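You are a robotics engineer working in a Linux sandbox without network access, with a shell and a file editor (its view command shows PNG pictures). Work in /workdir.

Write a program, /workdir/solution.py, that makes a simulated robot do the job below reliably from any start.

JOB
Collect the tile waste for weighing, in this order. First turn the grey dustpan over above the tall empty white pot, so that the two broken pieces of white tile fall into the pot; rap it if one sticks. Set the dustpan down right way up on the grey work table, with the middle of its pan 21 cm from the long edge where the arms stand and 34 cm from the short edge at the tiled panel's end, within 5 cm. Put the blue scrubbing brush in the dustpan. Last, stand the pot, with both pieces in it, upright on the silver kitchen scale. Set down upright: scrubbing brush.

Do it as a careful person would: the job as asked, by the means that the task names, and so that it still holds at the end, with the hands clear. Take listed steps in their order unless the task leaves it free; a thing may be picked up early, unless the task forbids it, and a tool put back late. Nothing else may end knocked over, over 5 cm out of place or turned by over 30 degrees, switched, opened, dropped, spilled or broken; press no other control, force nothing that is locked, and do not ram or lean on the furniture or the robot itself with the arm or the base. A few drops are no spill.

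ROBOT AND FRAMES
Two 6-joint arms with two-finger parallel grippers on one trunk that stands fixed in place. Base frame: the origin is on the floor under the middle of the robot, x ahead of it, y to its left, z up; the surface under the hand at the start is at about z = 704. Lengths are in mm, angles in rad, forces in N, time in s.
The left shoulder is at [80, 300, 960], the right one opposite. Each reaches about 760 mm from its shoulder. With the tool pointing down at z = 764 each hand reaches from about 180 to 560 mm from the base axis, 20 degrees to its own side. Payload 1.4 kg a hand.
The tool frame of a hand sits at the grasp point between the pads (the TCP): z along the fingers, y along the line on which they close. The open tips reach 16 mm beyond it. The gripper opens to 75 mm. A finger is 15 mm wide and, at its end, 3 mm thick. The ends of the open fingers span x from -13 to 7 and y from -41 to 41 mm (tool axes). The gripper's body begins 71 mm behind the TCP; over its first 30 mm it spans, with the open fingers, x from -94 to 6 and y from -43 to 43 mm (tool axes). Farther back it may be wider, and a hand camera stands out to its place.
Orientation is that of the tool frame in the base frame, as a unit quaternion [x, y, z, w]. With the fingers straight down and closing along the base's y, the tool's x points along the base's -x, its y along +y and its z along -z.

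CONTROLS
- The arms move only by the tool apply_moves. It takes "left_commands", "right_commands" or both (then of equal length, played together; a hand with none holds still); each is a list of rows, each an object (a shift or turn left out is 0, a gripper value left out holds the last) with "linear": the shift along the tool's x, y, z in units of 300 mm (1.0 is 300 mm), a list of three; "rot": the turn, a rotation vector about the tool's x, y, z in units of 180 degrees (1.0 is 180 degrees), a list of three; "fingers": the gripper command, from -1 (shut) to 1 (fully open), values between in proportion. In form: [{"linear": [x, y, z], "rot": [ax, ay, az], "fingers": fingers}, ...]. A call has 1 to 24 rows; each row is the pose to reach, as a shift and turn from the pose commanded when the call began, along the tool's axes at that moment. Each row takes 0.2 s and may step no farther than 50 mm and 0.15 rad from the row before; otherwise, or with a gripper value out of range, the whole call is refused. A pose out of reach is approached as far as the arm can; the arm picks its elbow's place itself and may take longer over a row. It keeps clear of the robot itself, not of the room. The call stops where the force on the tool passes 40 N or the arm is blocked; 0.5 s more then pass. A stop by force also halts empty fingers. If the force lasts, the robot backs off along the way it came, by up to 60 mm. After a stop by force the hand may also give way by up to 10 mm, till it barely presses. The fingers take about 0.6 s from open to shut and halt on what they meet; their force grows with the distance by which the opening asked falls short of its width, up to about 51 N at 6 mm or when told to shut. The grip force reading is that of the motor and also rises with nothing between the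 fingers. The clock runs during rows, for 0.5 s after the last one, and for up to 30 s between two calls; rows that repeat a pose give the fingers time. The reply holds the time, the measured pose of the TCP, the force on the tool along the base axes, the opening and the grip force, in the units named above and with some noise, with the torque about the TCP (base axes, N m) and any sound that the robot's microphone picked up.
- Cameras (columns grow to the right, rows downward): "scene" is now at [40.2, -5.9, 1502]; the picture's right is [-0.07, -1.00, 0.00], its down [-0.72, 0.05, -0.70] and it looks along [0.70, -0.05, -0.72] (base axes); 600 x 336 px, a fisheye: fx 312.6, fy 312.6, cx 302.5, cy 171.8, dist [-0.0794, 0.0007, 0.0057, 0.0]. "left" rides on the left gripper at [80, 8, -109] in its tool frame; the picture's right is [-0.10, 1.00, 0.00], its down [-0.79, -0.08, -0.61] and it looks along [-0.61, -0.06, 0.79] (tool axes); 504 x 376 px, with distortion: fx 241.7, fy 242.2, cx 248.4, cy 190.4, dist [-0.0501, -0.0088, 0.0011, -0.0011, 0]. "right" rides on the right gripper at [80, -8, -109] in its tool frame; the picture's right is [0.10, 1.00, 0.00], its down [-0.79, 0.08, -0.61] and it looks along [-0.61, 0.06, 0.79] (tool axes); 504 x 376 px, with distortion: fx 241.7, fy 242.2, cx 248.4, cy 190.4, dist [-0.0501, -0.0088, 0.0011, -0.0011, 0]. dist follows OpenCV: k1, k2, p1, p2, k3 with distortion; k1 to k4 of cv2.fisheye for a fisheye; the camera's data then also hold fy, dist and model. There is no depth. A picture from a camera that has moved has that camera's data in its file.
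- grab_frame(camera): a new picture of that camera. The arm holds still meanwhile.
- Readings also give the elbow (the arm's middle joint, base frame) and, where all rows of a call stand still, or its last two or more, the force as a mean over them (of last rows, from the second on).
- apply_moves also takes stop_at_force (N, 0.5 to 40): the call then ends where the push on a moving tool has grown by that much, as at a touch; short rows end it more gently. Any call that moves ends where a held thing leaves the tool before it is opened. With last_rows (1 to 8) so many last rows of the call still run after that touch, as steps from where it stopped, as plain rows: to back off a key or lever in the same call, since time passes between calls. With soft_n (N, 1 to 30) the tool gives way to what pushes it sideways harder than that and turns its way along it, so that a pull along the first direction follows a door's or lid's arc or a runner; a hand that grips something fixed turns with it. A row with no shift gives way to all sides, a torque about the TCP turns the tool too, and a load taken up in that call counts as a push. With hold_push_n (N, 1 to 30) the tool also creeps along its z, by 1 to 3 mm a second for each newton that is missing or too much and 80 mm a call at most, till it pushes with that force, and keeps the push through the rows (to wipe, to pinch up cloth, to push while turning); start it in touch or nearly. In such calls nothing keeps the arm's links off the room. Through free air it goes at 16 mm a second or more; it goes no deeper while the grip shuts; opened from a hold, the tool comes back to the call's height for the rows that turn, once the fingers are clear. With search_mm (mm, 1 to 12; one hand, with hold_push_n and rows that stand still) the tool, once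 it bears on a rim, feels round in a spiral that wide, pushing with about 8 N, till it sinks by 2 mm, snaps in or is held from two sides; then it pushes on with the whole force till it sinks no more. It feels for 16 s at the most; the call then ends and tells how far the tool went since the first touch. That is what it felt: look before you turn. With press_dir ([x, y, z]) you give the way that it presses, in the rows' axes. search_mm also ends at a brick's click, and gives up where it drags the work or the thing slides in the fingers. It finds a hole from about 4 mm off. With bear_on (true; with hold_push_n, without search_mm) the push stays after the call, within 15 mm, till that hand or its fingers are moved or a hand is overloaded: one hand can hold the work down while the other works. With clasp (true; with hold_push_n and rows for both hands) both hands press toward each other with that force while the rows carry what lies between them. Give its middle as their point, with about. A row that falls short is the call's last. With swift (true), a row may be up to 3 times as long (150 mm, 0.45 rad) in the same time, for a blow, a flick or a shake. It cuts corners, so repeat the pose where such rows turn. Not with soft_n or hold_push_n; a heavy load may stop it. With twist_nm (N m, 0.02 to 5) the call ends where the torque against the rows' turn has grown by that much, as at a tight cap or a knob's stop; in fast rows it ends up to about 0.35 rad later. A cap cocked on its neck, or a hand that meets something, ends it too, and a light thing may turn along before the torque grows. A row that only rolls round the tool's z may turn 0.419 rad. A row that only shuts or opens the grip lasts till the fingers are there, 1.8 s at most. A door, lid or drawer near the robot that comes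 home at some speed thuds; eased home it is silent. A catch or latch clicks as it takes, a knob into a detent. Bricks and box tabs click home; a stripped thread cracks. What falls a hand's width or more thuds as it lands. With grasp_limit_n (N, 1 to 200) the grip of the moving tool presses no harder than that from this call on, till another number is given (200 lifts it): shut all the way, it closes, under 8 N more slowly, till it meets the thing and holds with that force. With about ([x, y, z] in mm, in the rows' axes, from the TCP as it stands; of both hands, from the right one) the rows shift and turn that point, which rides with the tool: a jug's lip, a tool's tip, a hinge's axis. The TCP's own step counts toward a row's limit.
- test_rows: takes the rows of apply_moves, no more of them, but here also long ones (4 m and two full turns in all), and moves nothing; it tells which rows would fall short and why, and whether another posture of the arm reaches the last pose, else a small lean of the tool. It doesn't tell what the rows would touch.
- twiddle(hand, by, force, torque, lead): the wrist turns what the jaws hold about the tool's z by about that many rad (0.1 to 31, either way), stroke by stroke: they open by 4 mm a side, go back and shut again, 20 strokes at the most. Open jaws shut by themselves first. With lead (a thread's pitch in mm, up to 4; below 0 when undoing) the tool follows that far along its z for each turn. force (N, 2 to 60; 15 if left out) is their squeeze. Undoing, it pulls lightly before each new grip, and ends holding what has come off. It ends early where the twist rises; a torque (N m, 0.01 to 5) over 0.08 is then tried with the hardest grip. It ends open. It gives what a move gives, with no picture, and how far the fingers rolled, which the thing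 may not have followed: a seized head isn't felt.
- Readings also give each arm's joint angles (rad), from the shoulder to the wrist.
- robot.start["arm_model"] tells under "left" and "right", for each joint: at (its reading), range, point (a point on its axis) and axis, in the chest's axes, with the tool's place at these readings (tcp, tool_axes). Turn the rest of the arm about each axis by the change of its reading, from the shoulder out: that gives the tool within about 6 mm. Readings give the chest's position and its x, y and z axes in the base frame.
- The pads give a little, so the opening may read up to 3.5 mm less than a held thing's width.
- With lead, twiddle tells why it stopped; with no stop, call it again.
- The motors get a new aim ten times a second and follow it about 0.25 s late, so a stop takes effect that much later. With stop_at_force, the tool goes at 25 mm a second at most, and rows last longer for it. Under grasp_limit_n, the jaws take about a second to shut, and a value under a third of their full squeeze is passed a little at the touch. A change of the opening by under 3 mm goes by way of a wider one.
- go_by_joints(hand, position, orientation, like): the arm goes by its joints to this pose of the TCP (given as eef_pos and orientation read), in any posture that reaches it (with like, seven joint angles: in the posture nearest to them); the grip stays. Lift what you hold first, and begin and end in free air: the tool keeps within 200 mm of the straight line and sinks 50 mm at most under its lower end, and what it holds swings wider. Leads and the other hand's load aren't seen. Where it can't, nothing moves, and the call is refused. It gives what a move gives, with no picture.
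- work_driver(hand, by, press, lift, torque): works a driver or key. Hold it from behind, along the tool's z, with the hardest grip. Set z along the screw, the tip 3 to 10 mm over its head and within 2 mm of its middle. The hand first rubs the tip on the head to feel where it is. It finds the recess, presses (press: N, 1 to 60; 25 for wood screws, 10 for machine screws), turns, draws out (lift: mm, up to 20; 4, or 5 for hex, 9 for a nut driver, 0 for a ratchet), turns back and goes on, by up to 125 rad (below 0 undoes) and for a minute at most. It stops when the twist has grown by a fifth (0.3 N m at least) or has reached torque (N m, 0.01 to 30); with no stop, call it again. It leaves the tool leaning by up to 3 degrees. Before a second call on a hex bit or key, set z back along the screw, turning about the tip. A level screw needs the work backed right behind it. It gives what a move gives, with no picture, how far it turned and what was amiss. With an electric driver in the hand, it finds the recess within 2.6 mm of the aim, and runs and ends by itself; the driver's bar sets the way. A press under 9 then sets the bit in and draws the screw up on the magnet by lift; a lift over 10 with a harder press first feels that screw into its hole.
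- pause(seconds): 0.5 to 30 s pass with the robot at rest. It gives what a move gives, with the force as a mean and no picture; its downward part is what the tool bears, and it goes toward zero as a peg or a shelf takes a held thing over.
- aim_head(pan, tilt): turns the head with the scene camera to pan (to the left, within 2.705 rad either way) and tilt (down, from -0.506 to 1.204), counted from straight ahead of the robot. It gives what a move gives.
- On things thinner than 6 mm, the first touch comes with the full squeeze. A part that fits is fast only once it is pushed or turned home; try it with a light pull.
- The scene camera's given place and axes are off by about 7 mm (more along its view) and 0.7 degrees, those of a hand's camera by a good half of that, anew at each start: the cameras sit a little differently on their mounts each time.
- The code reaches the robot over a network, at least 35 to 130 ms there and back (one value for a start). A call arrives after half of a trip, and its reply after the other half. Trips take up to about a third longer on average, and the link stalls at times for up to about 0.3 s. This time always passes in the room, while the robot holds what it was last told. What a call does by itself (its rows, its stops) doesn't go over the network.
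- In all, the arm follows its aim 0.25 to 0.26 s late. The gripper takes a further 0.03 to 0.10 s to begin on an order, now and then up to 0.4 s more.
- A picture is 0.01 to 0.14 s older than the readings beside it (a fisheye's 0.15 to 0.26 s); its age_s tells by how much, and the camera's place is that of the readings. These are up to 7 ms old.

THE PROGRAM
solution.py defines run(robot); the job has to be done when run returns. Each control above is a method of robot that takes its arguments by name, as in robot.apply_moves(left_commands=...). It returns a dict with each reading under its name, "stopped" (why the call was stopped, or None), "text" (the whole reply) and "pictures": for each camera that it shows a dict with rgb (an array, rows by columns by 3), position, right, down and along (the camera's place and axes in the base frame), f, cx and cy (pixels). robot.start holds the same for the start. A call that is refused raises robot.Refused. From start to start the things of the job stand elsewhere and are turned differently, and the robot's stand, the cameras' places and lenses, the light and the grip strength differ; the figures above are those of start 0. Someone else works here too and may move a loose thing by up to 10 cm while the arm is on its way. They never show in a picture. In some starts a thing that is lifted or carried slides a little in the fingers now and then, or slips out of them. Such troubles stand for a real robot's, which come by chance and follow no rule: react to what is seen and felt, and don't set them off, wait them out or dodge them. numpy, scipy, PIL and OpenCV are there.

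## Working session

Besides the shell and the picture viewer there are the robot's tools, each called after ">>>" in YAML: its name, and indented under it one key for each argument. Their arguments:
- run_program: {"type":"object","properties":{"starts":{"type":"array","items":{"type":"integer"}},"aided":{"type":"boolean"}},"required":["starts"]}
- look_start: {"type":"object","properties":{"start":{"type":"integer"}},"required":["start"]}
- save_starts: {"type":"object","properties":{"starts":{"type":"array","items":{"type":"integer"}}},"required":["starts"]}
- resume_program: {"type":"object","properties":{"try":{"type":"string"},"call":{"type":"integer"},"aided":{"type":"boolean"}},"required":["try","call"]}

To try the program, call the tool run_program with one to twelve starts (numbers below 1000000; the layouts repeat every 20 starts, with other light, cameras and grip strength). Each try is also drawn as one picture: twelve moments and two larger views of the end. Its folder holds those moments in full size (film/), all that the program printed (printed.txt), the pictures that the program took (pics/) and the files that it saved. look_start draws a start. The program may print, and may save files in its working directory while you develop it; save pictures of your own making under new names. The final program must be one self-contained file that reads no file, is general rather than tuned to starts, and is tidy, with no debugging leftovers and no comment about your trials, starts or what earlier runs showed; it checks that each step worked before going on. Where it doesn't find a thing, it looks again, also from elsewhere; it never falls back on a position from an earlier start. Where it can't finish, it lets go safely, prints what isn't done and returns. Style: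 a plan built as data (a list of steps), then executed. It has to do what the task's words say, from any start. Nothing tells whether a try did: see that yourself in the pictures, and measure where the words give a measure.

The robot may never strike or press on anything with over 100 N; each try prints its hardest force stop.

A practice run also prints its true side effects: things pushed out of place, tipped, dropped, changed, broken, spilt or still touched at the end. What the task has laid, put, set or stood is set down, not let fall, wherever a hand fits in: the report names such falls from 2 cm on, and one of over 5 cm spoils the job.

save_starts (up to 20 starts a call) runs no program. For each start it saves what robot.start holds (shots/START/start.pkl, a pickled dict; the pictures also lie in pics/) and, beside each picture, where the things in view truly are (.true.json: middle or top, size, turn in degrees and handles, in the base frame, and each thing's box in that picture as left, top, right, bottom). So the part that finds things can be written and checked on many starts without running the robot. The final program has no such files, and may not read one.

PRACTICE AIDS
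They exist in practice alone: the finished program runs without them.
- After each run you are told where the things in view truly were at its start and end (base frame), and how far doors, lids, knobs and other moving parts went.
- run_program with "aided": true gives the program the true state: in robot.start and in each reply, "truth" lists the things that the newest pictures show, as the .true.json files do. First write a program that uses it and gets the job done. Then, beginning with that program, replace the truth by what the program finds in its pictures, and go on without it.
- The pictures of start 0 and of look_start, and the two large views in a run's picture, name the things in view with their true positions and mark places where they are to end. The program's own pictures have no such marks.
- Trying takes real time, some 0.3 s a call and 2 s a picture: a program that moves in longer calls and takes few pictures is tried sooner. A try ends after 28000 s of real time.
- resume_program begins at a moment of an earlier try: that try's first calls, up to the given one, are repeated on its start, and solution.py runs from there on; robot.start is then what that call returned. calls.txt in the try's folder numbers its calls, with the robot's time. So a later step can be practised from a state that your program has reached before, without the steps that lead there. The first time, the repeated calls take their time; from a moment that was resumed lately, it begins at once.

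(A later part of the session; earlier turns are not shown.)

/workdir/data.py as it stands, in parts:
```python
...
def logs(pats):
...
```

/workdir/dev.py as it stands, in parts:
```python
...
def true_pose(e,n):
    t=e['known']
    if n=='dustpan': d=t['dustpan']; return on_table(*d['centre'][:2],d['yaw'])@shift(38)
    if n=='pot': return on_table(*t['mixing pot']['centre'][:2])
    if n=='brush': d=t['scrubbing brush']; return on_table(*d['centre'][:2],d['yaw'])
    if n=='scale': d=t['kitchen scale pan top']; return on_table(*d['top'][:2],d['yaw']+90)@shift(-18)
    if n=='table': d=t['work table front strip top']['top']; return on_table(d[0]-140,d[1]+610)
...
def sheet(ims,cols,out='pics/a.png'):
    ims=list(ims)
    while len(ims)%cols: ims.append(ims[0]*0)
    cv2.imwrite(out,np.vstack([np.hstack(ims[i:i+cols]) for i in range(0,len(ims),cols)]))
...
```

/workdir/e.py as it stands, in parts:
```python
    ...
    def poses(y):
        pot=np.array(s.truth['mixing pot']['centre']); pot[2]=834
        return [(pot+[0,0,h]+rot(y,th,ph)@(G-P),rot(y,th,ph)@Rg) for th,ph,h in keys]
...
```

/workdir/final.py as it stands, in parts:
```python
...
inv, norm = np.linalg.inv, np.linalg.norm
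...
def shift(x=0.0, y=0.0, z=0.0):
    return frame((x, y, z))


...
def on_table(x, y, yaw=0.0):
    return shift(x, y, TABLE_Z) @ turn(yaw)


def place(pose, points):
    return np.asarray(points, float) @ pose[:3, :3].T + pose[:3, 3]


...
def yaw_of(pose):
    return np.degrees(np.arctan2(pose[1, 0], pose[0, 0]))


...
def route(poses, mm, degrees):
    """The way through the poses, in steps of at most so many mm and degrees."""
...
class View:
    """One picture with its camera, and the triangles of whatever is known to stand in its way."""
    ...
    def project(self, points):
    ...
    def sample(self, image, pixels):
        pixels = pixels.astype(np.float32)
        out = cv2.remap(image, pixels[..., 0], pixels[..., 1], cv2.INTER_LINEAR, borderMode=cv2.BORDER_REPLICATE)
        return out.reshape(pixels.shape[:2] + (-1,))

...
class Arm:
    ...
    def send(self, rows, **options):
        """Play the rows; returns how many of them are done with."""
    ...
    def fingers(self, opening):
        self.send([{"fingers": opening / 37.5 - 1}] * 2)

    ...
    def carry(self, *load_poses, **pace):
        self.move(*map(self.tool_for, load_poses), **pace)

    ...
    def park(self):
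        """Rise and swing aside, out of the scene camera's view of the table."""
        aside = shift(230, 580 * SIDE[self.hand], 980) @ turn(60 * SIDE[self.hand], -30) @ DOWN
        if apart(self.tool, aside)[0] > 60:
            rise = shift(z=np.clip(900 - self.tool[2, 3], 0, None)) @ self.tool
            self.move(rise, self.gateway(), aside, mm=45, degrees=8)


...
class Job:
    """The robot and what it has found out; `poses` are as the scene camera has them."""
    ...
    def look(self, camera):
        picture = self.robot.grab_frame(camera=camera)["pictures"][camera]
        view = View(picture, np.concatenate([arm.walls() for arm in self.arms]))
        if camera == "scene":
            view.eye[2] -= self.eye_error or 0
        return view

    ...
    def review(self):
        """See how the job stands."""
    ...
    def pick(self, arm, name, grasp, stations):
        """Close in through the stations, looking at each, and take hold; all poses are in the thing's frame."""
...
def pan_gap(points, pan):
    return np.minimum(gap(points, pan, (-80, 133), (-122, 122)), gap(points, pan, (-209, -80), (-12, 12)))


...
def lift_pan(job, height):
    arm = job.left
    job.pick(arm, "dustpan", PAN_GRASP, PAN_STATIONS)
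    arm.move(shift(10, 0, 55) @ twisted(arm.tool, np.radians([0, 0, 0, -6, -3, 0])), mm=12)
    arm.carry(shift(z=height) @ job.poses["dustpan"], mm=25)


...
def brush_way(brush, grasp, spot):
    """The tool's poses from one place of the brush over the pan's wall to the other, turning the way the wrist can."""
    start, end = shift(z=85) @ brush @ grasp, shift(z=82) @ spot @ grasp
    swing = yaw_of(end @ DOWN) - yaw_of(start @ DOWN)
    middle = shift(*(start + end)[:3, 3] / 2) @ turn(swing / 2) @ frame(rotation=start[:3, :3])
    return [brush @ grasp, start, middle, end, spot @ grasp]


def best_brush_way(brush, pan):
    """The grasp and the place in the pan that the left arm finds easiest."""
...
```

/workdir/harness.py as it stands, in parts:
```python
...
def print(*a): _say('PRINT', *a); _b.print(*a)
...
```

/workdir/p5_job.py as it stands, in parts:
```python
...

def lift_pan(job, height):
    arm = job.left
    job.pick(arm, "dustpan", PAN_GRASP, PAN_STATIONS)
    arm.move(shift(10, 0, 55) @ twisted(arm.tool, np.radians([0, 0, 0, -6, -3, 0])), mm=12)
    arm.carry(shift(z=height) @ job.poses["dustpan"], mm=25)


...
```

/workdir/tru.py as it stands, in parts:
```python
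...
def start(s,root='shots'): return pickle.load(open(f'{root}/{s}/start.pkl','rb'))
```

View /workdir/pics/a.png

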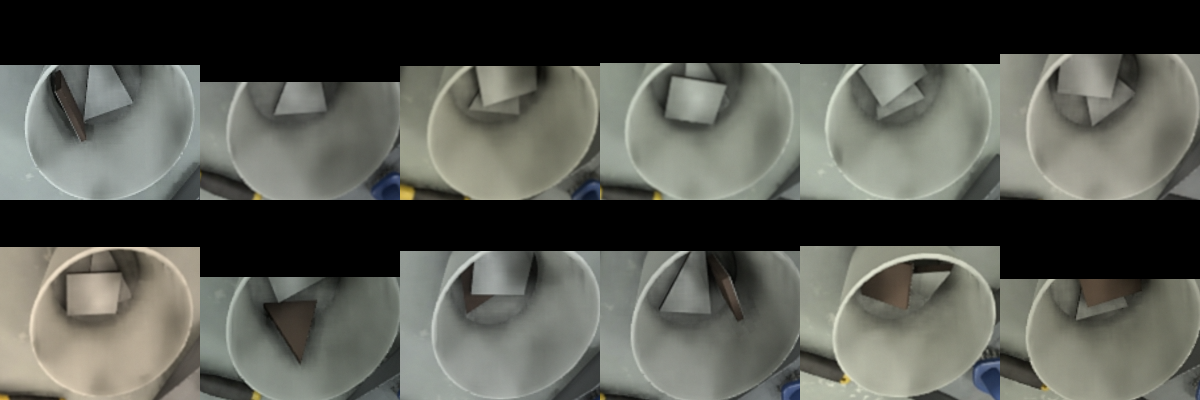

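```bash
cd /workdir; cat > x8.py <<'E'
from dev import *
ims=[]
for e in logs(['028_start125','028_start140','028_start131']):
    if 'lift_pan' in e['tag'] and e['cam']=='left' and len(ims)<3 and e['id'].split(':')[0] not in [i[0] for i in ims]:
        v=View(e['pic']); T=e['fits'][0][3]
        if not ims: print(e['known']['tri'],e['known']['quad'],true_pose(e,'dustpan')[:3,3])
        g=np.stack(np.meshgrid(np.arange(135,-70,-.5),np.arange(20,-110,-.5),[11.5],indexing='ij'),-1)[:,:,0]
        im=v.sample(v.rgb,v.project(place(T,g)))[:,:,::-1].astype('u1').copy()
        for x in range(-60,131,20): cv2.line(im,(0,2*(135-x)),(6,2*(135-x)),(0,0,255)); cv2.putText(im,str(x),(8,2*(135-x)+4),0,.35,(0,0,255))
        for y in range(0,-101,-20): cv2.line(im,(2*(20-y),0),(2*(20-y),6),(0,0,255)); cv2.putText(im,str(y),(2*(20-y)-10,16),0,.35,(0,0,255))
        ims.append((e['id'].split(':')[0],im))
E2=[e for e in logs(['023_start90'])][-1]; v=View(E2['pic']); c=v.project(np.array([638,-69,708.])).astype(int)
im=cv2.resize(v.rgb[c[1]-41:c[1]+41,c[0]-26:c[0]+26,::-1].astype('u1'),(260,410),interpolation=cv2.INTER_CUBIC)
sheet([i[1] for i in ims]+[im],4)
E
python3 x8.py
```

```text
{'name': 'broken tile piece', 'centre': [550.0, 213.0, 714.0], 'size': [85.0, 60.0, 8.0], 'yaw': -90.0, 'tilt': 4, 'foot_top_z': [708.0, 720.0]} {'name': 'broken tile piece', 'centre': [462.0, 221.0, 711.0], 'size': [70.0, 55.0, 8.0], 'yaw': -90.0, 'tilt': 0, 'foot_top_z': [707.0, 715.0]} [480. 256. 704.]
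```

View /workdir/pics/a.png

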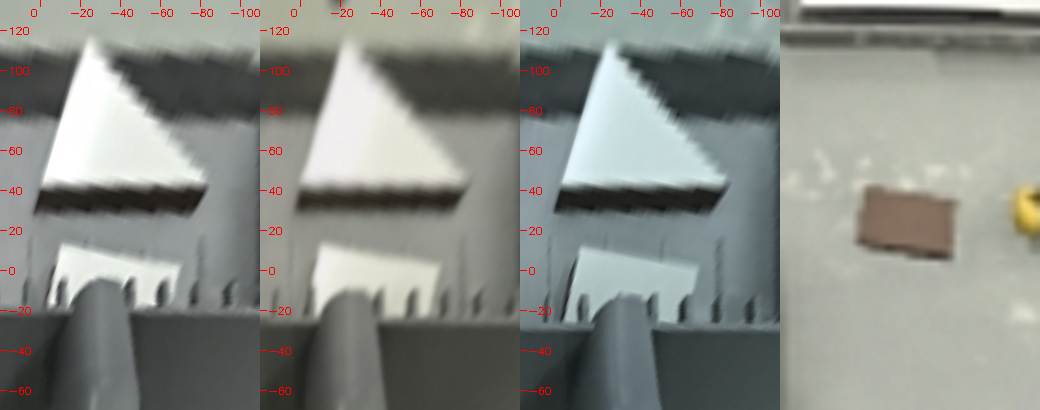

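```bash
cd /workdir; cat > exp1.py <<'E'

def _slip(arm):
    arm.load = None; arm.send([{"fingers": arm.opening / 37.5 - .5}] * 2); arm.fingers(45)
def _state(job, tag):
    job.right.park(); job.left.park(); job.look("scene"); t = _K
    P = on_table(*t['dustpan']['centre'][:2], t['dustpan']['yaw']) @ shift(38)
    print(tag, 'pan t', t['dustpan']['tilt'], *[f"{n[:5]} {place(inv(P), t[n]['centre']).round()} t{t[n]['tilt']}" for n in ('tri', 'quad', 'scrubbing brush')])
def _exp(robot):
    job = Job(robot); job.review()
    rng = np.random.default_rng(int(abs(robot.start['left_eef_pos'][0] * 1000)))
    h = rng.uniform(80, 175)
    lift_pan(job, h); _slip(job.left); _state(job, 'pan %d' % h)
    for k in range(3):
        try: job.review()
        except Mishap as m: print(m); return
        arm, brush, pan = job.left, job.poses["brush"], job.poses["dustpan"]
        if _K['scrubbing brush']['tilt'] > 3 or pan_gap(brush[:3, 3], pan) < 1: return
        grasp, spot = best_brush_way(brush, pan)
        job.pick(arm, "brush", grasp, [shift(z=85) @ grasp, shift(z=45) @ grasp])
        way = [pose @ inv(grasp) for pose in brush_way(brush, grasp, spot)]
        path = route(way[1:4], 5, 3); off = rng.uniform(-40, 70)
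        end = min(path, key=lambda p: abs(place(inv(pan), p[:3, 3])[1] - 122 - off))
        arm.carry(way[1], mm=15); arm.carry(end, degrees=7); _slip(arm); _state(job, 'brush %d yaw %d' % (off, yaw_of(inv(pan) @ end)))
_run = _exp
E
cat final.py harness.py exp1.py > solution.py
```

```text
(no output)
```

>>> run_program:
  starts: [1,2,3,8,13,15,19,21]
  aided: true

```text
start 1: the program ran to its end; ended at 77 s after 42 calls; force stops 0; side effects: dustpan was dropped, not set down; brush was dropped, not set down; scrubbing brush was let fall 6 cm into its place; picture: runs/029_start1/film.png
truly, at the start (base frame, mm): dustpan middle [542.0, 70.0, 736.0], turned 0.0 degrees; mixing pot middle [516.0, -196.0, 769.0], turned -126.0 degrees; broken tile piece middle [650.0, 27.0, 714.0], turned -90.0 degrees; broken tile piece middle [562.0, 35.0, 711.0], turned -90.0 degrees; work table front strip top [480.0, -70.0, 704.0], turned -90.0 degrees; scrubbing brush middle [520.0, 443.0, 746.0], turned 116.0 degrees; dustpan top [580.0, 70.0, 709.0], turned 0.0 degrees; kitchen scale pan top [498.0, -400.0, 722.0], turned -90.0 degrees; kitchen scale middle [480.0, -400.0, 713.0], turned -90.0 degrees; kitchen scale tare button middle [394.0, -455.0, 723.0], slid to -0.0 (shut 0.0, open 2.0); rubber mallet middle [700.0, -310.0, 733.0], turned -87.0 degrees; tiling sponge middle [730.0, 425.0, 727.0]
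truly, at the end (base frame, mm): dustpan middle [531.0, 76.0, 736.0], turned -1.0 degrees; mixing pot middle [516.0, -196.0, 769.0], turned -126.0 degrees; broken tile piece middle [638.0, 32.0, 714.0], turned -91.0 degrees; broken tile piece middle [552.0, 40.0, 711.0], turned -91.0 degrees; work table front strip top [480.0, -70.0, 704.0], turned -90.0 degrees; scrubbing brush middle [620.0, 125.0, 757.0], turned 54.0 degrees; dustpan top [569.0, 75.0, 709.0], turned -1.0 degrees; kitchen scale pan top [498.0, -400.0, 722.0], turned -90.0 degrees; kitchen scale tare button middle [394.0, -455.0, 723.0], slid to -0.0 (shut 0.0, open 2.0); lifter lever middle [459.0, -740.0, 766.0], turned to 48.0 degrees (shut 48.0, open 0.0); suction lifter middle [480.0, -740.0, 760.0], turned -90.0 degrees; kitchen scale middle [480.0, -400.0, 713.0], turned -90.0 degrees
truly, parts that move: kitchen scale tare button slides from 0 (shut) to 2 (open) mm: -0 at the start, -0 to -0 on the way, -0 at the end; lifter lever turns from 48 (shut) to 0 (open) degrees: 48 at the start, 48 to 48 on the way, 48 at the end
pan 116 pan t 0 tri [ 70. -42.  10.] t4 quad [-16. -36.   7.] t0 scrub [-55. 367.  42.] t0
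brush -33 yaw 96 pan t 0 tri [ 70. -42.  10.] t4 quad [-16. -36.   7.] t0 scrub [50. 51. 53.] t24

start 2: the program ran to its end; ended at 70 s after 39 calls; force stops 0; side effects: brush tipped; dustpan was dropped, not set down; brush was dropped, not set down; scrubbing brush was let fall 8 cm into its place; picture: runs/029_start2/film.png
truly, at the start (base frame, mm): dustpan middle [442.0, 148.0, 736.0], turned 0.0 degrees; mixing pot middle [438.0, -151.0, 769.0], turned 176.0 degrees; broken tile piece middle [550.0, 105.0, 714.0], turned -90.0 degrees; broken tile piece middle [462.0, 113.0, 711.0], turned -90.0 degrees; work table front strip top [380.0, -70.0, 704.0], turned -90.0 degrees; scrubbing brush middle [320.0, 444.0, 746.0], turned -31.0 degrees; dustpan top [480.0, 148.0, 709.0], turned 0.0 degrees; kitchen scale pan top [398.0, -322.0, 722.0], turned -90.0 degrees; kitchen scale middle [380.0, -322.0, 713.0], turned -90.0 degrees; kitchen scale tare button middle [294.0, -377.0, 723.0], slid to -0.0 (shut 0.0, open 2.0); rubber mallet middle [600.0, -232.0, 733.0], turned -87.0 degrees; tiling sponge middle [630.0, 425.0, 727.0]; notched spreader middle [600.0, -624.0, 739.0], turned -86.0 degrees
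truly, at the end (base frame, mm): dustpan middle [429.0, 158.0, 736.0], turned 0.0 degrees; mixing pot middle [438.0, -151.0, 769.0], turned 176.0 degrees; broken tile piece middle [535.0, 116.0, 714.0], turned -89.0 degrees; broken tile piece middle [450.0, 123.0, 711.0], turned -90.0 degrees; work table front strip top [380.0, -70.0, 704.0], turned -90.0 degrees; scrubbing brush middle [368.0, 321.0, 730.0], turned 10.0 degrees; dustpan top [467.0, 158.0, 709.0], turned 0.0 degrees; kitchen scale pan top [398.0, -322.0, 722.0], turned -90.0 degrees; lifter lever middle [359.0, -740.0, 766.0], turned to 48.0 degrees (shut 48.0, open 0.0); suction lifter middle [380.0, -740.0, 760.0], turned -90.0 degrees; kitchen scale middle [380.0, -322.0, 713.0], turned -90.0 degrees; grout float middle [380.0, -920.0, 739.0], turned -98.0 degrees
truly, parts that move: kitchen scale tare button slides from 0 (shut) to 2 (open) mm: -0 at the start, -0 to -0 on the way, -0 at the end; lifter lever turns from 48 (shut) to 0 (open) degrees: 48 at the start, 48 to 48 on the way, 48 at the end
pan 166 pan t 0 tri [ 68. -42.  10.] t4 quad [-17. -35.   7.] t0 scrub [-147.  286.   42.] t0
brush 68 yaw -52 pan t 0 tri [ 68. -42.  10.] t4 quad [-17. -35.   7.] t0 scrub [-99. 163.  26.] t106

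start 3: the program crashed; ended at 63 s after 35 calls; force stops 0; side effects: dustpan was dropped, not set down; picture: runs/029_start3/film.png
truly, at the start (base frame, mm): dustpan middle [542.0, 15.0, 736.0], turned 0.0 degrees; mixing pot middle [500.0, -222.0, 769.0], turned 32.0 degrees; broken tile piece middle [650.0, -28.0, 714.0], turned -90.0 degrees; broken tile piece middle [562.0, -20.0, 711.0], turned -90.0 degrees; work table front strip top [480.0, -120.0, 704.0], turned -90.0 degrees; scrubbing brush middle [478.0, 392.0, 746.0], turned -26.0 degrees; dustpan top [580.0, 15.0, 709.0], turned 0.0 degrees; kitchen scale pan top [498.0, -455.0, 722.0], turned -90.0 degrees; kitchen scale middle [480.0, -455.0, 713.0], turned -90.0 degrees; kitchen scale tare button middle [394.0, -510.0, 723.0], slid to -0.0 (shut 0.0, open 2.0); tiling sponge middle [730.0, 375.0, 727.0]; rubber mallet middle [700.0, -365.0, 733.0], turned -87.0 degrees
truly, at the end (base frame, mm): dustpan middle [534.0, 30.0, 736.0], turned 1.0 degrees; mixing pot middle [500.0, -222.0, 769.0], turned 32.0 degrees; broken tile piece middle [643.0, -12.0, 714.0], turned -89.0 degrees; broken tile piece middle [555.0, -6.0, 711.0], turned -89.0 degrees; work table front strip top [480.0, -120.0, 704.0], turned -90.0 degrees; scrubbing brush middle [533.0, 351.0, 746.0], turned -27.0 degrees; dustpan top [572.0, 30.0, 709.0], turned 1.0 degrees; kitchen scale pan top [498.0, -455.0, 722.0], turned -90.0 degrees; tiling sponge middle [730.0, 375.0, 727.0]; kitchen scale tare button middle [394.0, -510.0, 723.0], slid to -0.0 (shut 0.0, open 2.0); kitchen scale middle [480.0, -455.0, 713.0], turned -90.0 degrees; lifter lever middle [459.0, -790.0, 766.0], turned to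 48.0 degrees (shut 48.0, open 0.0); suction lifter middle [480.0, -790.0, 760.0], turned -90.0 degrees
truly, parts that move: kitchen scale tare button slides from 0 (shut) to 2 (open) mm: -0 at the start, -0 to -0 on the way, -0 at the end; lifter lever turns from 48 (shut) to 0 (open) degrees: 48 at the start, 48 to 48 on the way, 48 at the end
pan 137 pan t 0 tri [ 70. -44.  10.] t4 quad [-18. -36.   7.] t0 scrub [-88. 363.  42.] t0
Traceback (most recent call last):
  File "solution.py", line 1026, in run
    try: _run(_Spy(robot))
         ~~~~^^^^^^^^^^^^^
  File "solution.py", line 1046, in _exp
    job.pick(arm, "brush", grasp, [shift(z=85) @ grasp, shift(z=45) @ grasp])
    ~~~~~~~~^^^^^^^^^^^^^^^^^^^^^^^^^^^^^^^^^^^^^^^^^^^^^^^^^^^^^^^^^^^^^^^^^
  File "solution.py", line 627, in pick
    raise Mishap(f"the {name} is not where it was")
<run_path>.Mishap: the brush is not where it was

start 8: the program ran to its end; ended at 75 s after 42 calls; force stops 0; side effects: brush tipped; dustpan was dropped, not set down; brush was dropped, not set down; scrubbing brush was let fall 11 cm into its place; picture: runs/029_start8/film.png
truly, at the start (base frame, mm): dustpan middle [507.0, 50.0, 736.0], turned 0.0 degrees; mixing pot middle [448.0, -222.0, 769.0], turned 39.0 degrees; broken tile piece middle [615.0, 7.0, 714.0], turned -90.0 degrees; broken tile piece middle [527.0, 15.0, 711.0], turned -90.0 degrees; work table front strip top [480.0, -120.0, 704.0], turned -90.0 degrees; scrubbing brush middle [554.0, 377.0, 746.0], turned 155.0 degrees; dustpan top [545.0, 50.0, 709.0], turned 0.0 degrees; kitchen scale pan top [463.0, -420.0, 722.0], turned -90.0 degrees; kitchen scale middle [445.0, -420.0, 713.0], turned -90.0 degrees; kitchen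 scale tare button middle [359.0, -475.0, 723.0], slid to -0.0 (shut 0.0, open 2.0); rubber mallet middle [665.0, -330.0, 733.0], turned -87.0 degrees; tiling sponge middle [730.0, 375.0, 727.0]
truly, at the end (base frame, mm): dustpan middle [498.0, 58.0, 736.0], turned 0.0 degrees; mixing pot middle [448.0, -222.0, 769.0], turned 39.0 degrees; broken tile piece middle [606.0, 16.0, 714.0], turned -90.0 degrees; broken tile piece middle [519.0, 23.0, 711.0], turned -90.0 degrees; work table front strip top [480.0, -120.0, 704.0], turned -90.0 degrees; scrubbing brush middle [675.0, 258.0, 730.0], turned 148.0 degrees; dustpan top [536.0, 58.0, 709.0], turned 0.0 degrees; kitchen scale pan top [463.0, -420.0, 722.0], turned -90.0 degrees; kitchen scale tare button middle [359.0, -475.0, 723.0], slid to -0.0 (shut 0.0, open 2.0); kitchen scale middle [445.0, -420.0, 713.0], turned -90.0 degrees; lifter lever middle [459.0, -790.0, 766.0], turned to 48.0 degrees (shut 48.0, open 0.0); suction lifter middle [480.0, -790.0, 760.0], turned -90.0 degrees
truly, parts that move: kitchen scale tare button slides from 0 (shut) to 2 (open) mm: -0 at the start, -0 to -0 on the way, -0 at the end; lifter lever turns from 48 (shut) to 0 (open) degrees: 48 at the start, 48 to 48 on the way, 48 at the end
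pan 94 pan t 0 tri [ 70. -42.  10.] t4 quad [-17. -35.   7.] t0 scrub [ 18. 319.  42.] t0
brush 2 yaw 135 pan t 0 tri [ 70. -42.  10.] t4 quad [-17. -35.   7.] t0 scrub [139. 200.  26.] t106
the brush is not to be seen

start 13: the program ran to its end; ended at 74 s after 43 calls; force stops 0; side effects: brush tipped; brush was dropped, not set down; dustpan was dropped, not set down; scrubbing brush was let fall 10 cm into its place; picture: runs/029_start13/film.png
truly, at the start (base frame, mm): dustpan middle [534.0, 100.0, 736.0], turned 0.0 degrees; mixing pot middle [526.0, -195.0, 769.0], turned -178.0 degrees; broken tile piece middle [642.0, 57.0, 714.0], turned -90.0 degrees; broken tile piece middle [554.0, 65.0, 711.0], turned -90.0 degrees; work table front strip top [430.0, -70.0, 704.0], turned -90.0 degrees; scrubbing brush middle [534.0, 446.0, 746.0], turned 87.0 degrees; dustpan top [572.0, 100.0, 709.0], turned 0.0 degrees; kitchen scale pan top [490.0, -370.0, 722.0], turned -90.0 degrees; kitchen scale middle [472.0, -370.0, 713.0], turned -90.0 degrees; kitchen scale tare button middle [386.0, -425.0, 723.0], slid to -0.0 (shut 0.0, open 2.0); rubber mallet middle [692.0, -280.0, 733.0], turned -87.0 degrees; tiling sponge middle [680.0, 425.0, 727.0]; notched spreader middle [650.0, -624.0, 739.0], turned -86.0 degrees
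truly, at the end (base frame, mm): dustpan middle [525.0, 105.0, 736.0], turned 0.0 degrees; mixing pot middle [526.0, -195.0, 769.0], turned -178.0 degrees; broken tile piece middle [632.0, 62.0, 714.0], turned -90.0 degrees; broken tile piece middle [545.0, 70.0, 711.0], turned -90.0 degrees; work table front strip top [430.0, -70.0, 704.0], turned -90.0 degrees; scrubbing brush middle [669.0, 295.0, 730.0], turned 136.0 degrees; dustpan top [563.0, 105.0, 709.0], turned 0.0 degrees; kitchen scale pan top [490.0, -370.0, 722.0], turned -90.0 degrees; kitchen scale tare button middle [386.0, -425.0, 723.0], slid to -0.0 (shut 0.0, open 2.0); lifter lever middle [409.0, -740.0, 766.0], turned to 48.0 degrees (shut 48.0, open 0.0); suction lifter middle [430.0, -740.0, 760.0], turned -90.0 degrees; kitchen scale middle [472.0, -370.0, 713.0], turned -90.0 degrees
truly, parts that move: kitchen scale tare button slides from 0 (shut) to 2 (open) mm: -0 at the start, -0 to -0 on the way, -0 at the end; lifter lever turns from 48 (shut) to 0 (open) degrees: 48 at the start, 48 to 48 on the way, 48 at the end
pan 118 pan t 0 tri [ 69. -43.  10.] t4 quad [-18. -35.   7.] t0 scrub [-29. 341.  42.] t0
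brush 36 yaw 80 pan t 0 tri [ 69. -43.  10.] t4 quad [-18. -35.   7.] t0 scrub [106. 190.  26.] t106
the brush is not to be seen

start 15: the program ran to its end; ended at 105 s after 60 calls; force stops 0; side effects: brush tipped; dustpan was dropped, not set down; brush was dropped, not set down; picture: runs/029_start15/film.png
truly, at the start (base frame, mm): dustpan middle [492.0, 197.0, 736.0], turned 0.0 degrees; mixing pot middle [482.0, -44.0, 769.0], turned 179.0 degrees; broken tile piece middle [600.0, 154.0, 714.0], turned -90.0 degrees; broken tile piece middle [512.0, 162.0, 711.0], turned -90.0 degrees; work table front strip top [430.0, -70.0, 704.0], turned -90.0 degrees; scrubbing brush middle [367.0, 441.0, 746.0], turned -143.0 degrees; dustpan top [530.0, 197.0, 709.0], turned 0.0 degrees; kitchen scale pan top [448.0, -273.0, 722.0], turned -90.0 degrees; kitchen scale tare button middle [344.0, -328.0, 723.0], slid to -0.0 (shut 0.0, open 2.0); kitchen scale middle [430.0, -273.0, 713.0], turned -90.0 degrees; rubber mallet middle [650.0, -183.0, 733.0], turned -87.0 degrees; tiling sponge middle [680.0, 425.0, 727.0]; notched spreader middle [650.0, -624.0, 739.0], turned -86.0 degrees
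truly, at the end (base frame, mm): dustpan middle [483.0, 205.0, 736.0], turned 0.0 degrees; mixing pot middle [482.0, -44.0, 769.0], turned 179.0 degrees; broken tile piece middle [588.0, 162.0, 714.0], turned -90.0 degrees; broken tile piece middle [502.0, 170.0, 711.0], turned -90.0 degrees; work table front strip top [430.0, -70.0, 704.0], turned -90.0 degrees; scrubbing brush middle [427.0, 441.0, 730.0], turned -162.0 degrees; dustpan top [520.0, 205.0, 709.0], turned 0.0 degrees; kitchen scale pan top [448.0, -273.0, 722.0], turned -90.0 degrees; lifter lever middle [409.0, -740.0, 766.0], turned to 48.0 degrees (shut 48.0, open 0.0); suction lifter middle [430.0, -740.0, 760.0], turned -90.0 degrees; kitchen scale middle [430.0, -273.0, 713.0], turned -90.0 degrees
truly, parts that move: kitchen scale tare button slides from 0 (shut) to 2 (open) mm: -0 at the start, -0 to -0 on the way, -0 at the end; lifter lever turns from 48 (shut) to 0 (open) degrees: 48 at the start, 48 to 48 on the way, 48 at the end
pan 131 pan t 0 tri [ 68. -43.  10.] t4 quad [-18. -35.   7.] t0 scrub [-153.  236.   42.] t0
brush 42 yaw -126 pan t 0 tri [ 67. -43.  10.] t4 quad [-19. -35.   7.] t0 scrub [-70. 177.  42.] t0
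brush -12 yaw -118 pan t 0 tri [ 67. -43.  10.] t4 quad [-19. -35.   7.] t0 scrub [-94. 236.  26.] t106
the brush is not to be seen

start 19: the program ran to its end; ended at 71 s after 41 calls; force stops 0; side effects: brush tipped; brush was dropped, not set down; dustpan was dropped, not set down; scrubbing brush was let fall 8 cm into its place; picture: runs/029_start19/film.png
truly, at the start (base frame, mm): dustpan middle [410.0, 100.0, 736.0], turned 0.0 degrees; mixing pot middle [400.0, -128.0, 769.0], turned -98.0 degrees; broken tile piece middle [518.0, 57.0, 714.0], turned -90.0 degrees; broken tile piece middle [430.0, 65.0, 711.0], turned -90.0 degrees; work table front strip top [380.0, -70.0, 704.0], turned -90.0 degrees; scrubbing brush middle [326.0, 437.0, 746.0], turned -144.0 degrees; dustpan top [448.0, 100.0, 709.0], turned 0.0 degrees; kitchen scale pan top [366.0, -370.0, 722.0], turned -90.0 degrees; kitchen scale middle [348.0, -370.0, 713.0], turned -90.0 degrees; rubber mallet middle [568.0, -280.0, 733.0], turned -87.0 degrees; kitchen scale tare button middle [262.0, -425.0, 723.0], slid to -0.0 (shut 0.0, open 2.0); tiling sponge middle [630.0, 425.0, 727.0]; notched spreader middle [600.0, -624.0, 739.0], turned -86.0 degrees
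truly, at the end (base frame, mm): dustpan middle [398.0, 117.0, 736.0], turned 0.0 degrees; mixing pot middle [400.0, -128.0, 769.0], turned -98.0 degrees; broken tile piece middle [505.0, 75.0, 714.0], turned -90.0 degrees; broken tile piece middle [418.0, 82.0, 711.0], turned -90.0 degrees; work table front strip top [380.0, -70.0, 704.0], turned -90.0 degrees; scrubbing brush middle [404.0, 285.0, 730.0], turned -173.0 degrees; dustpan top [435.0, 117.0, 709.0], turned 0.0 degrees; kitchen scale pan top [366.0, -370.0, 722.0], turned -90.0 degrees; lifter lever middle [359.0, -740.0, 766.0], turned to 48.0 degrees (shut 48.0, open 0.0); suction lifter middle [380.0, -740.0, 760.0], turned -90.0 degrees; kitchen scale middle [348.0, -370.0, 713.0], turned -90.0 degrees; notched spreader middle [600.0, -624.0, 739.0], turned -86.0 degrees
truly, parts that move: kitchen scale tare button slides from 0 (shut) to 2 (open) mm: -0 at the start, -0 to -0 on the way, -0 at the end; lifter lever turns from 48 (shut) to 0 (open) degrees: 48 at the start, 48 to 48 on the way, 48 at the end
pan 168 pan t 0 tri [ 69. -42.  10.] t4 quad [-18. -34.   7.] t0 scrub [-110.  320.   42.] t0
brush 59 yaw -127 pan t 0 tri [ 69. -42.  10.] t4 quad [-18. -35.   7.] t0 scrub [-32. 168.  26.] t106

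start 21: the program ran to its end; ended at 80 s after 44 calls; force stops 0; side effects: dustpan was dropped, not set down; brush was dropped, not set down; scrubbing brush was let fall 7 cm into its place; picture: runs/029_start21/film.png
truly, at the start (base frame, mm): dustpan middle [542.0, 70.0, 736.0], turned 0.0 degrees; mixing pot middle [516.0, -196.0, 769.0], turned -126.0 degrees; broken tile piece middle [650.0, 27.0, 714.0], turned -90.0 degrees; broken tile piece middle [562.0, 35.0, 711.0], turned -90.0 degrees; work table front strip top [480.0, -70.0, 704.0], turned -90.0 degrees; scrubbing brush middle [520.0, 443.0, 746.0], turned 116.0 degrees; dustpan top [580.0, 70.0, 709.0], turned 0.0 degrees; kitchen scale pan top [498.0, -400.0, 722.0], turned -90.0 degrees; kitchen scale middle [480.0, -400.0, 713.0], turned -90.0 degrees; kitchen scale tare button middle [394.0, -455.0, 723.0], slid to -0.0 (shut 0.0, open 2.0); rubber mallet middle [700.0, -310.0, 733.0], turned -87.0 degrees; tiling sponge middle [730.0, 425.0, 727.0]
truly, at the end (base frame, mm): dustpan middle [532.0, 79.0, 736.0], turned 0.0 degrees; mixing pot middle [516.0, -196.0, 769.0], turned -126.0 degrees; broken tile piece middle [640.0, 37.0, 714.0], turned -90.0 degrees; broken tile piece middle [553.0, 44.0, 711.0], turned -90.0 degrees; work table front strip top [480.0, -70.0, 704.0], turned -90.0 degrees; scrubbing brush middle [671.0, 234.0, 752.0], turned 140.0 degrees; dustpan top [570.0, 79.0, 709.0], turned 0.0 degrees; kitchen scale pan top [498.0, -400.0, 722.0], turned -90.0 degrees; kitchen scale tare button middle [394.0, -455.0, 723.0], slid to -0.0 (shut 0.0, open 2.0); lifter lever middle [459.0, -740.0, 766.0], turned to 48.0 degrees (shut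 48.0, open 0.0); suction lifter middle [480.0, -740.0, 760.0], turned -90.0 degrees; kitchen scale middle [480.0, -400.0, 713.0], turned -90.0 degrees
truly, parts that move: kitchen scale tare button slides from 0 (shut) to 2 (open) mm: -0 at the start, -0 to -0 on the way, -0 at the end; lifter lever turns from 48 (shut) to 0 (open) degrees: 48 at the start, 48 to 48 on the way, 48 at the end
pan 148 pan t 0 tri [ 70. -42.  10.] t4 quad [-17. -35.   7.] t0 scrub [-50. 364.  42.] t0
brush 8 yaw 98 pan t 0 tri [ 70. -42.  10.] t4 quad [-17. -35.   7.] t0 scrub [101. 155.  48.] t18
```

```bash
cd /workdir && ls && cat mk.sh && wc -l p*.py final.py && cat p1_geometry.py p2_models.py
```

```text
all_truth.txt
ba1.py
cam.py
chk.py
data.py
dev.py
e.py
e2.py
e3.py
e4.py
e5.py
e6.py
e7.py
ed.py
exp1.py
final.py
harness.py
ik2.py
kin.py
lib0.py
mk.sh
mont.py
old
p1_geometry.py
p2_models.py
p3_vision.py
p4_arms.py
p5_job.py
pics
runs
s10.py
s2.py
s3.py
s4.py
s5.py
s6.py
s7.py
s8.py
s9.py
shots
solution.py
start0
t1.py
t2.py
t3.py
t4.py
t5.py
tru.py
x1.py
x2.py
x3.py
x4.py
x5.py
x6.py
x7.py
x8.py
#!/bin/bash
cd /workdir
cat p1_geometry.py p2_models.py p3_vision.py p4_arms.py p5_job.py > final.py
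if [ "$1" = final ]; then cp final.py solution.py; else cat final.py harness.py > solution.py; fi
python3 -c "import solution" && wc -l final.py
  117 p1_geometry.py
   84 p2_models.py
  180 p3_vision.py
  149 p4_arms.py
  413 p5_job.py
  943 final.py
 1886 total
import copy
import re
from collections import Counter
from dataclasses import dataclass
from itertools import product

import cv2
import numpy as np
from scipy.spatial import ConvexHull
from scipy.spatial.transform import Rotation

# ---------------------------------------------------------------- frames (mm, degrees)

TABLE_Z = 704.0
SIDE = {"left": 1, "right": -1}
inv, norm = np.linalg.inv, np.linalg.norm


def frame(position=(0, 0, 0), rotation=np.eye(3)):
    pose = np.eye(4)
    pose[:3, :3], pose[:3, 3] = rotation, position
    return pose


def shift(x=0.0, y=0.0, z=0.0):
    return frame((x, y, z))


def turn(yaw=0.0, pitch=0.0, roll=0.0):
    return frame(rotation=Rotation.from_euler("ZYX", [yaw, pitch, roll], degrees=True).as_matrix())


def on_table(x, y, yaw=0.0):
    return shift(x, y, TABLE_Z) @ turn(yaw)


def place(pose, points):
    return np.asarray(points, float) @ pose[:3, :3].T + pose[:3, 3]


def twisted(pose, twist):
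    """The pose shifted and turned (rad) about its own origin, along the base axes."""
    return frame(pose[:3, 3] + twist[:3], Rotation.from_rotvec(twist[3:]).as_matrix() @ pose[:3, :3])


def twist_between(start, end):
    return np.r_[end[:3, 3] - start[:3, 3], Rotation.from_matrix(end[:3, :3] @ start[:3, :3].T).as_rotvec()]


def yaw_of(pose):
    return np.degrees(np.arctan2(pose[1, 0], pose[0, 0]))


def tilt_of(pose):
    return np.degrees(np.arccos(np.clip(pose[2, 2], -1, 1)))


def apart(a, b):
    """Distance and angle between two poses."""
    angle = Rotation.from_matrix(a[:3, :3].T @ b[:3, :3]).magnitude()
    return norm(a[:3, 3] - b[:3, 3]), np.degrees(angle)


def route(poses, mm, degrees):
    """The way through the poses, in steps of at most so many mm and degrees."""
    path = poses[:1]
    for start, end in zip(poses, poses[1:]):
        count = max(1, int(np.ceil(np.max(np.divide(apart(start, end), (mm, degrees))))))
        step = twist_between(start, end) / count
        path += [twisted(start, step * (k + 1)) for k in range(count)]
    return path


def unit(vectors):
    return vectors / (norm(vectors, axis=-1, keepdims=True) + 1e-9)


def box(xs, ys, zs):
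    return np.array([(x, y, z) for x in xs for y in ys for z in zs], float)


def ring(radius, z, count=36):
    a = np.linspace(0, 2 * np.pi, count + 1)
    return np.c_[radius * np.cos(a), radius * np.sin(a), np.full(count + 1, z)]


def shell(points):
    """The triangles of the convex hull."""
    return points[ConvexHull(points).simplices]


def fan(polygon):
    return np.array([(polygon[0], a, b) for a, b in zip(polygon[1:], polygon[2:])], float)


def along(polyline, step):
    """Evenly spaced points on a polyline, and its direction at each."""
    polyline = np.asarray(polyline, float)
    legs = np.diff(polyline, axis=0)
    ends = np.cumsum(norm(legs, axis=1))
    count = max(1, round(ends[-1] / step))
    at = (np.arange(count) + 0.5) * ends[-1] / count
    leg = np.searchsorted(ends, at)
    tangents = unit(legs[leg])
    return polyline[leg + 1] - tangents * (ends[leg] - at)[:, None], tangents


def hidden(eye, points, triangles, slack=4.0):
    """Which points lie behind one of the triangles, seen from the eye."""
    if not len(triangles):
        return np.zeros(len(points), bool)
    a, b, c = np.moveaxis(triangles - eye, 1, 0)
    rays = points - eye
    weights = np.stack([rays @ np.cross(b, c).T, rays @ np.cross(c, a).T, rays @ np.cross(a, b).T])
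    weights /= np.einsum("ij,ij->i", a, np.cross(b, c)) + 1e-9
    beyond = weights.sum(0) > 1 + slack / norm(rays, axis=1)[:, None]
    return ((weights >= 0).all(0) & beyond).any(1)


# ---------------------------------------------------------------- shapes of the things

class Shape:
    """A thing in its own frame: its creases, the convex parts that give its outline, its walls.

    A crease is a polyline with a sign: +1 if it is brighter to its left, -1 if darker, 0 if unknown.
    """

    def __init__(self, creases=(), parts=(), walls=(), blue=False):
        self.creases, self.parts, self.blue = creases, parts, blue
        self.walls = np.concatenate(walls) if len(walls) else np.zeros((0, 3, 3))

    def edges(self, eye, step):
        """Points on the edges seen from the eye, their directions and their signs."""
        found = []
        for line, sign in self.creases:
            points, tangents = along(line, step)
            found.append(np.c_[points, tangents, np.full(len(points), sign)][~hidden(eye, points, self.walls)])
        if self.parts:
            ahead = unit(self.parts[0].mean(0) - eye)
            across = unit(np.cross(ahead, np.eye(3)[np.abs(ahead).argmin()]))
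            axes = np.c_[across, np.cross(across, ahead)]

            def flat(points):
                return (points - eye) @ axes / np.maximum((points - eye) @ ahead, 5)[:, None]

            hulls = [ConvexHull(flat(part)) for part in self.parts]
            for part, hull in zip(self.parts, hulls):
                points, tangents = along(part[np.r_[hull.vertices, hull.vertices[0]]], step)
                free = np.ones(len(points), bool)
                for other in hulls:
                    if other is not hull:
                        free &= (flat(points) @ other.equations[:, :2].T + other.equations[:, 2]).max(1) > 0
                found.append(np.c_[points, tangents, np.full(len(points), int(self.blue))][free])
        found = np.concatenate(found)
        return found[:, :3], found[:, 3:6], found[:, 6]


def dustpan_shape():
    """Origin under the middle of the pan, x toward the lip."""
    back, lip, half, high = -80, 133, 122, 46
    sides = [[(back, y, 0), (back, y, high), (-25, y, high - 1), (lip, y, 1)] for y in (half, -half)]
    rear = box([back], [half, -half], [0, high])[[0, 1, 3, 2]]
    floor = box([back, lip], [half, -half], [1])[[0, 1, 3, 2]]
    handle = np.r_[box([back], [-10, 10], [37, 50]), box([-205], [-10, 10], [46, 60])]
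    lines = [side + side[:1] for side in sides] + [rear[[1, 2]], rear[[0, 3]], floor[[2, 3]]]
    lines += [[(95, half - 3, 5), (95, 3 - half, 5)]]
    return Shape([(line, 0) for line in lines], [handle], [fan(w) for w in sides + [rear, floor]] + [shell(handle)])


def pot_shape():
    """Origin under its middle; the rim shows as a bright ring."""
    top, bottom = ring(POT_RADIUS, POT_HEIGHT), ring(54, 2)
    walls = [fan([top[i], top[i + 1], bottom[i + 1], bottom[i]]) for i in range(36)]
    return Shape([(top, 1), (ring(POT_RADIUS - 3.5, POT_HEIGHT), -1)], [np.r_[top, bottom]], walls)


def brush_shape():
    """Its blue parts; origin under its middle, x toward the pointed end."""
    plan = [(-81.5, 14), (-78, 21), (-70, 24), (20, 30), (40, 31), (60, 22), (75, 7.5), (81.5, 1)]
    back = np.array([(x, y * s, z) for x, y in plan for s in (1, -1) for z in (26, 34.5)], float)

    def section(x, z, lean):
        a = np.linspace(0, 2 * np.pi, 12, endpoint=False)
        return place(shift(x, 0, z) @ turn(0, lean), np.c_[0 * a, 11.8 * np.cos(a), 8.6 * np.sin(a)])

    loop = [section(*s) for s in [(-68, 34, 90), (-65.5, 60, 90), (-61, 70, 135), (-51, 74.5, 0),
                                  (31, 74.5, 0), (41, 70, 45), (45.5, 60, 90), (48, 34, 90)]]
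    parts = [back] + [np.concatenate(loop[i:j]) for i, j in ((0, 3), (2, 6), (5, 8))]
    return Shape(parts=parts, walls=[shell(part) for part in parts + [back * (1.1, 1.25, 4) - (0, 0, 104)]], blue=True)


def scale_shape():
    """Origin under its middle, x away from the display."""
    corner = ring(14, SCALE_HEIGHT, 12)
    quarters = [corner[3 * i:3 * i + 4] + (96 * x, 71 * y, 0) for i, (x, y) in enumerate([(1, 1), (-1, 1), (-1, -1), (1, -1)])]
    return Shape([(np.concatenate(quarters + [quarters[0][:1]]), 1)])


POT_RADIUS, POT_HEIGHT, SCALE_HEIGHT = 67.0, 130.0, 18.0
SHAPES = {"dustpan": dustpan_shape(), "pot": pot_shape(), "brush": brush_shape(), "scale": scale_shape(),
          "table": Shape([([(330, 0, 0), (0, 0, 0), (0, -900, 0)], 1)])}
```

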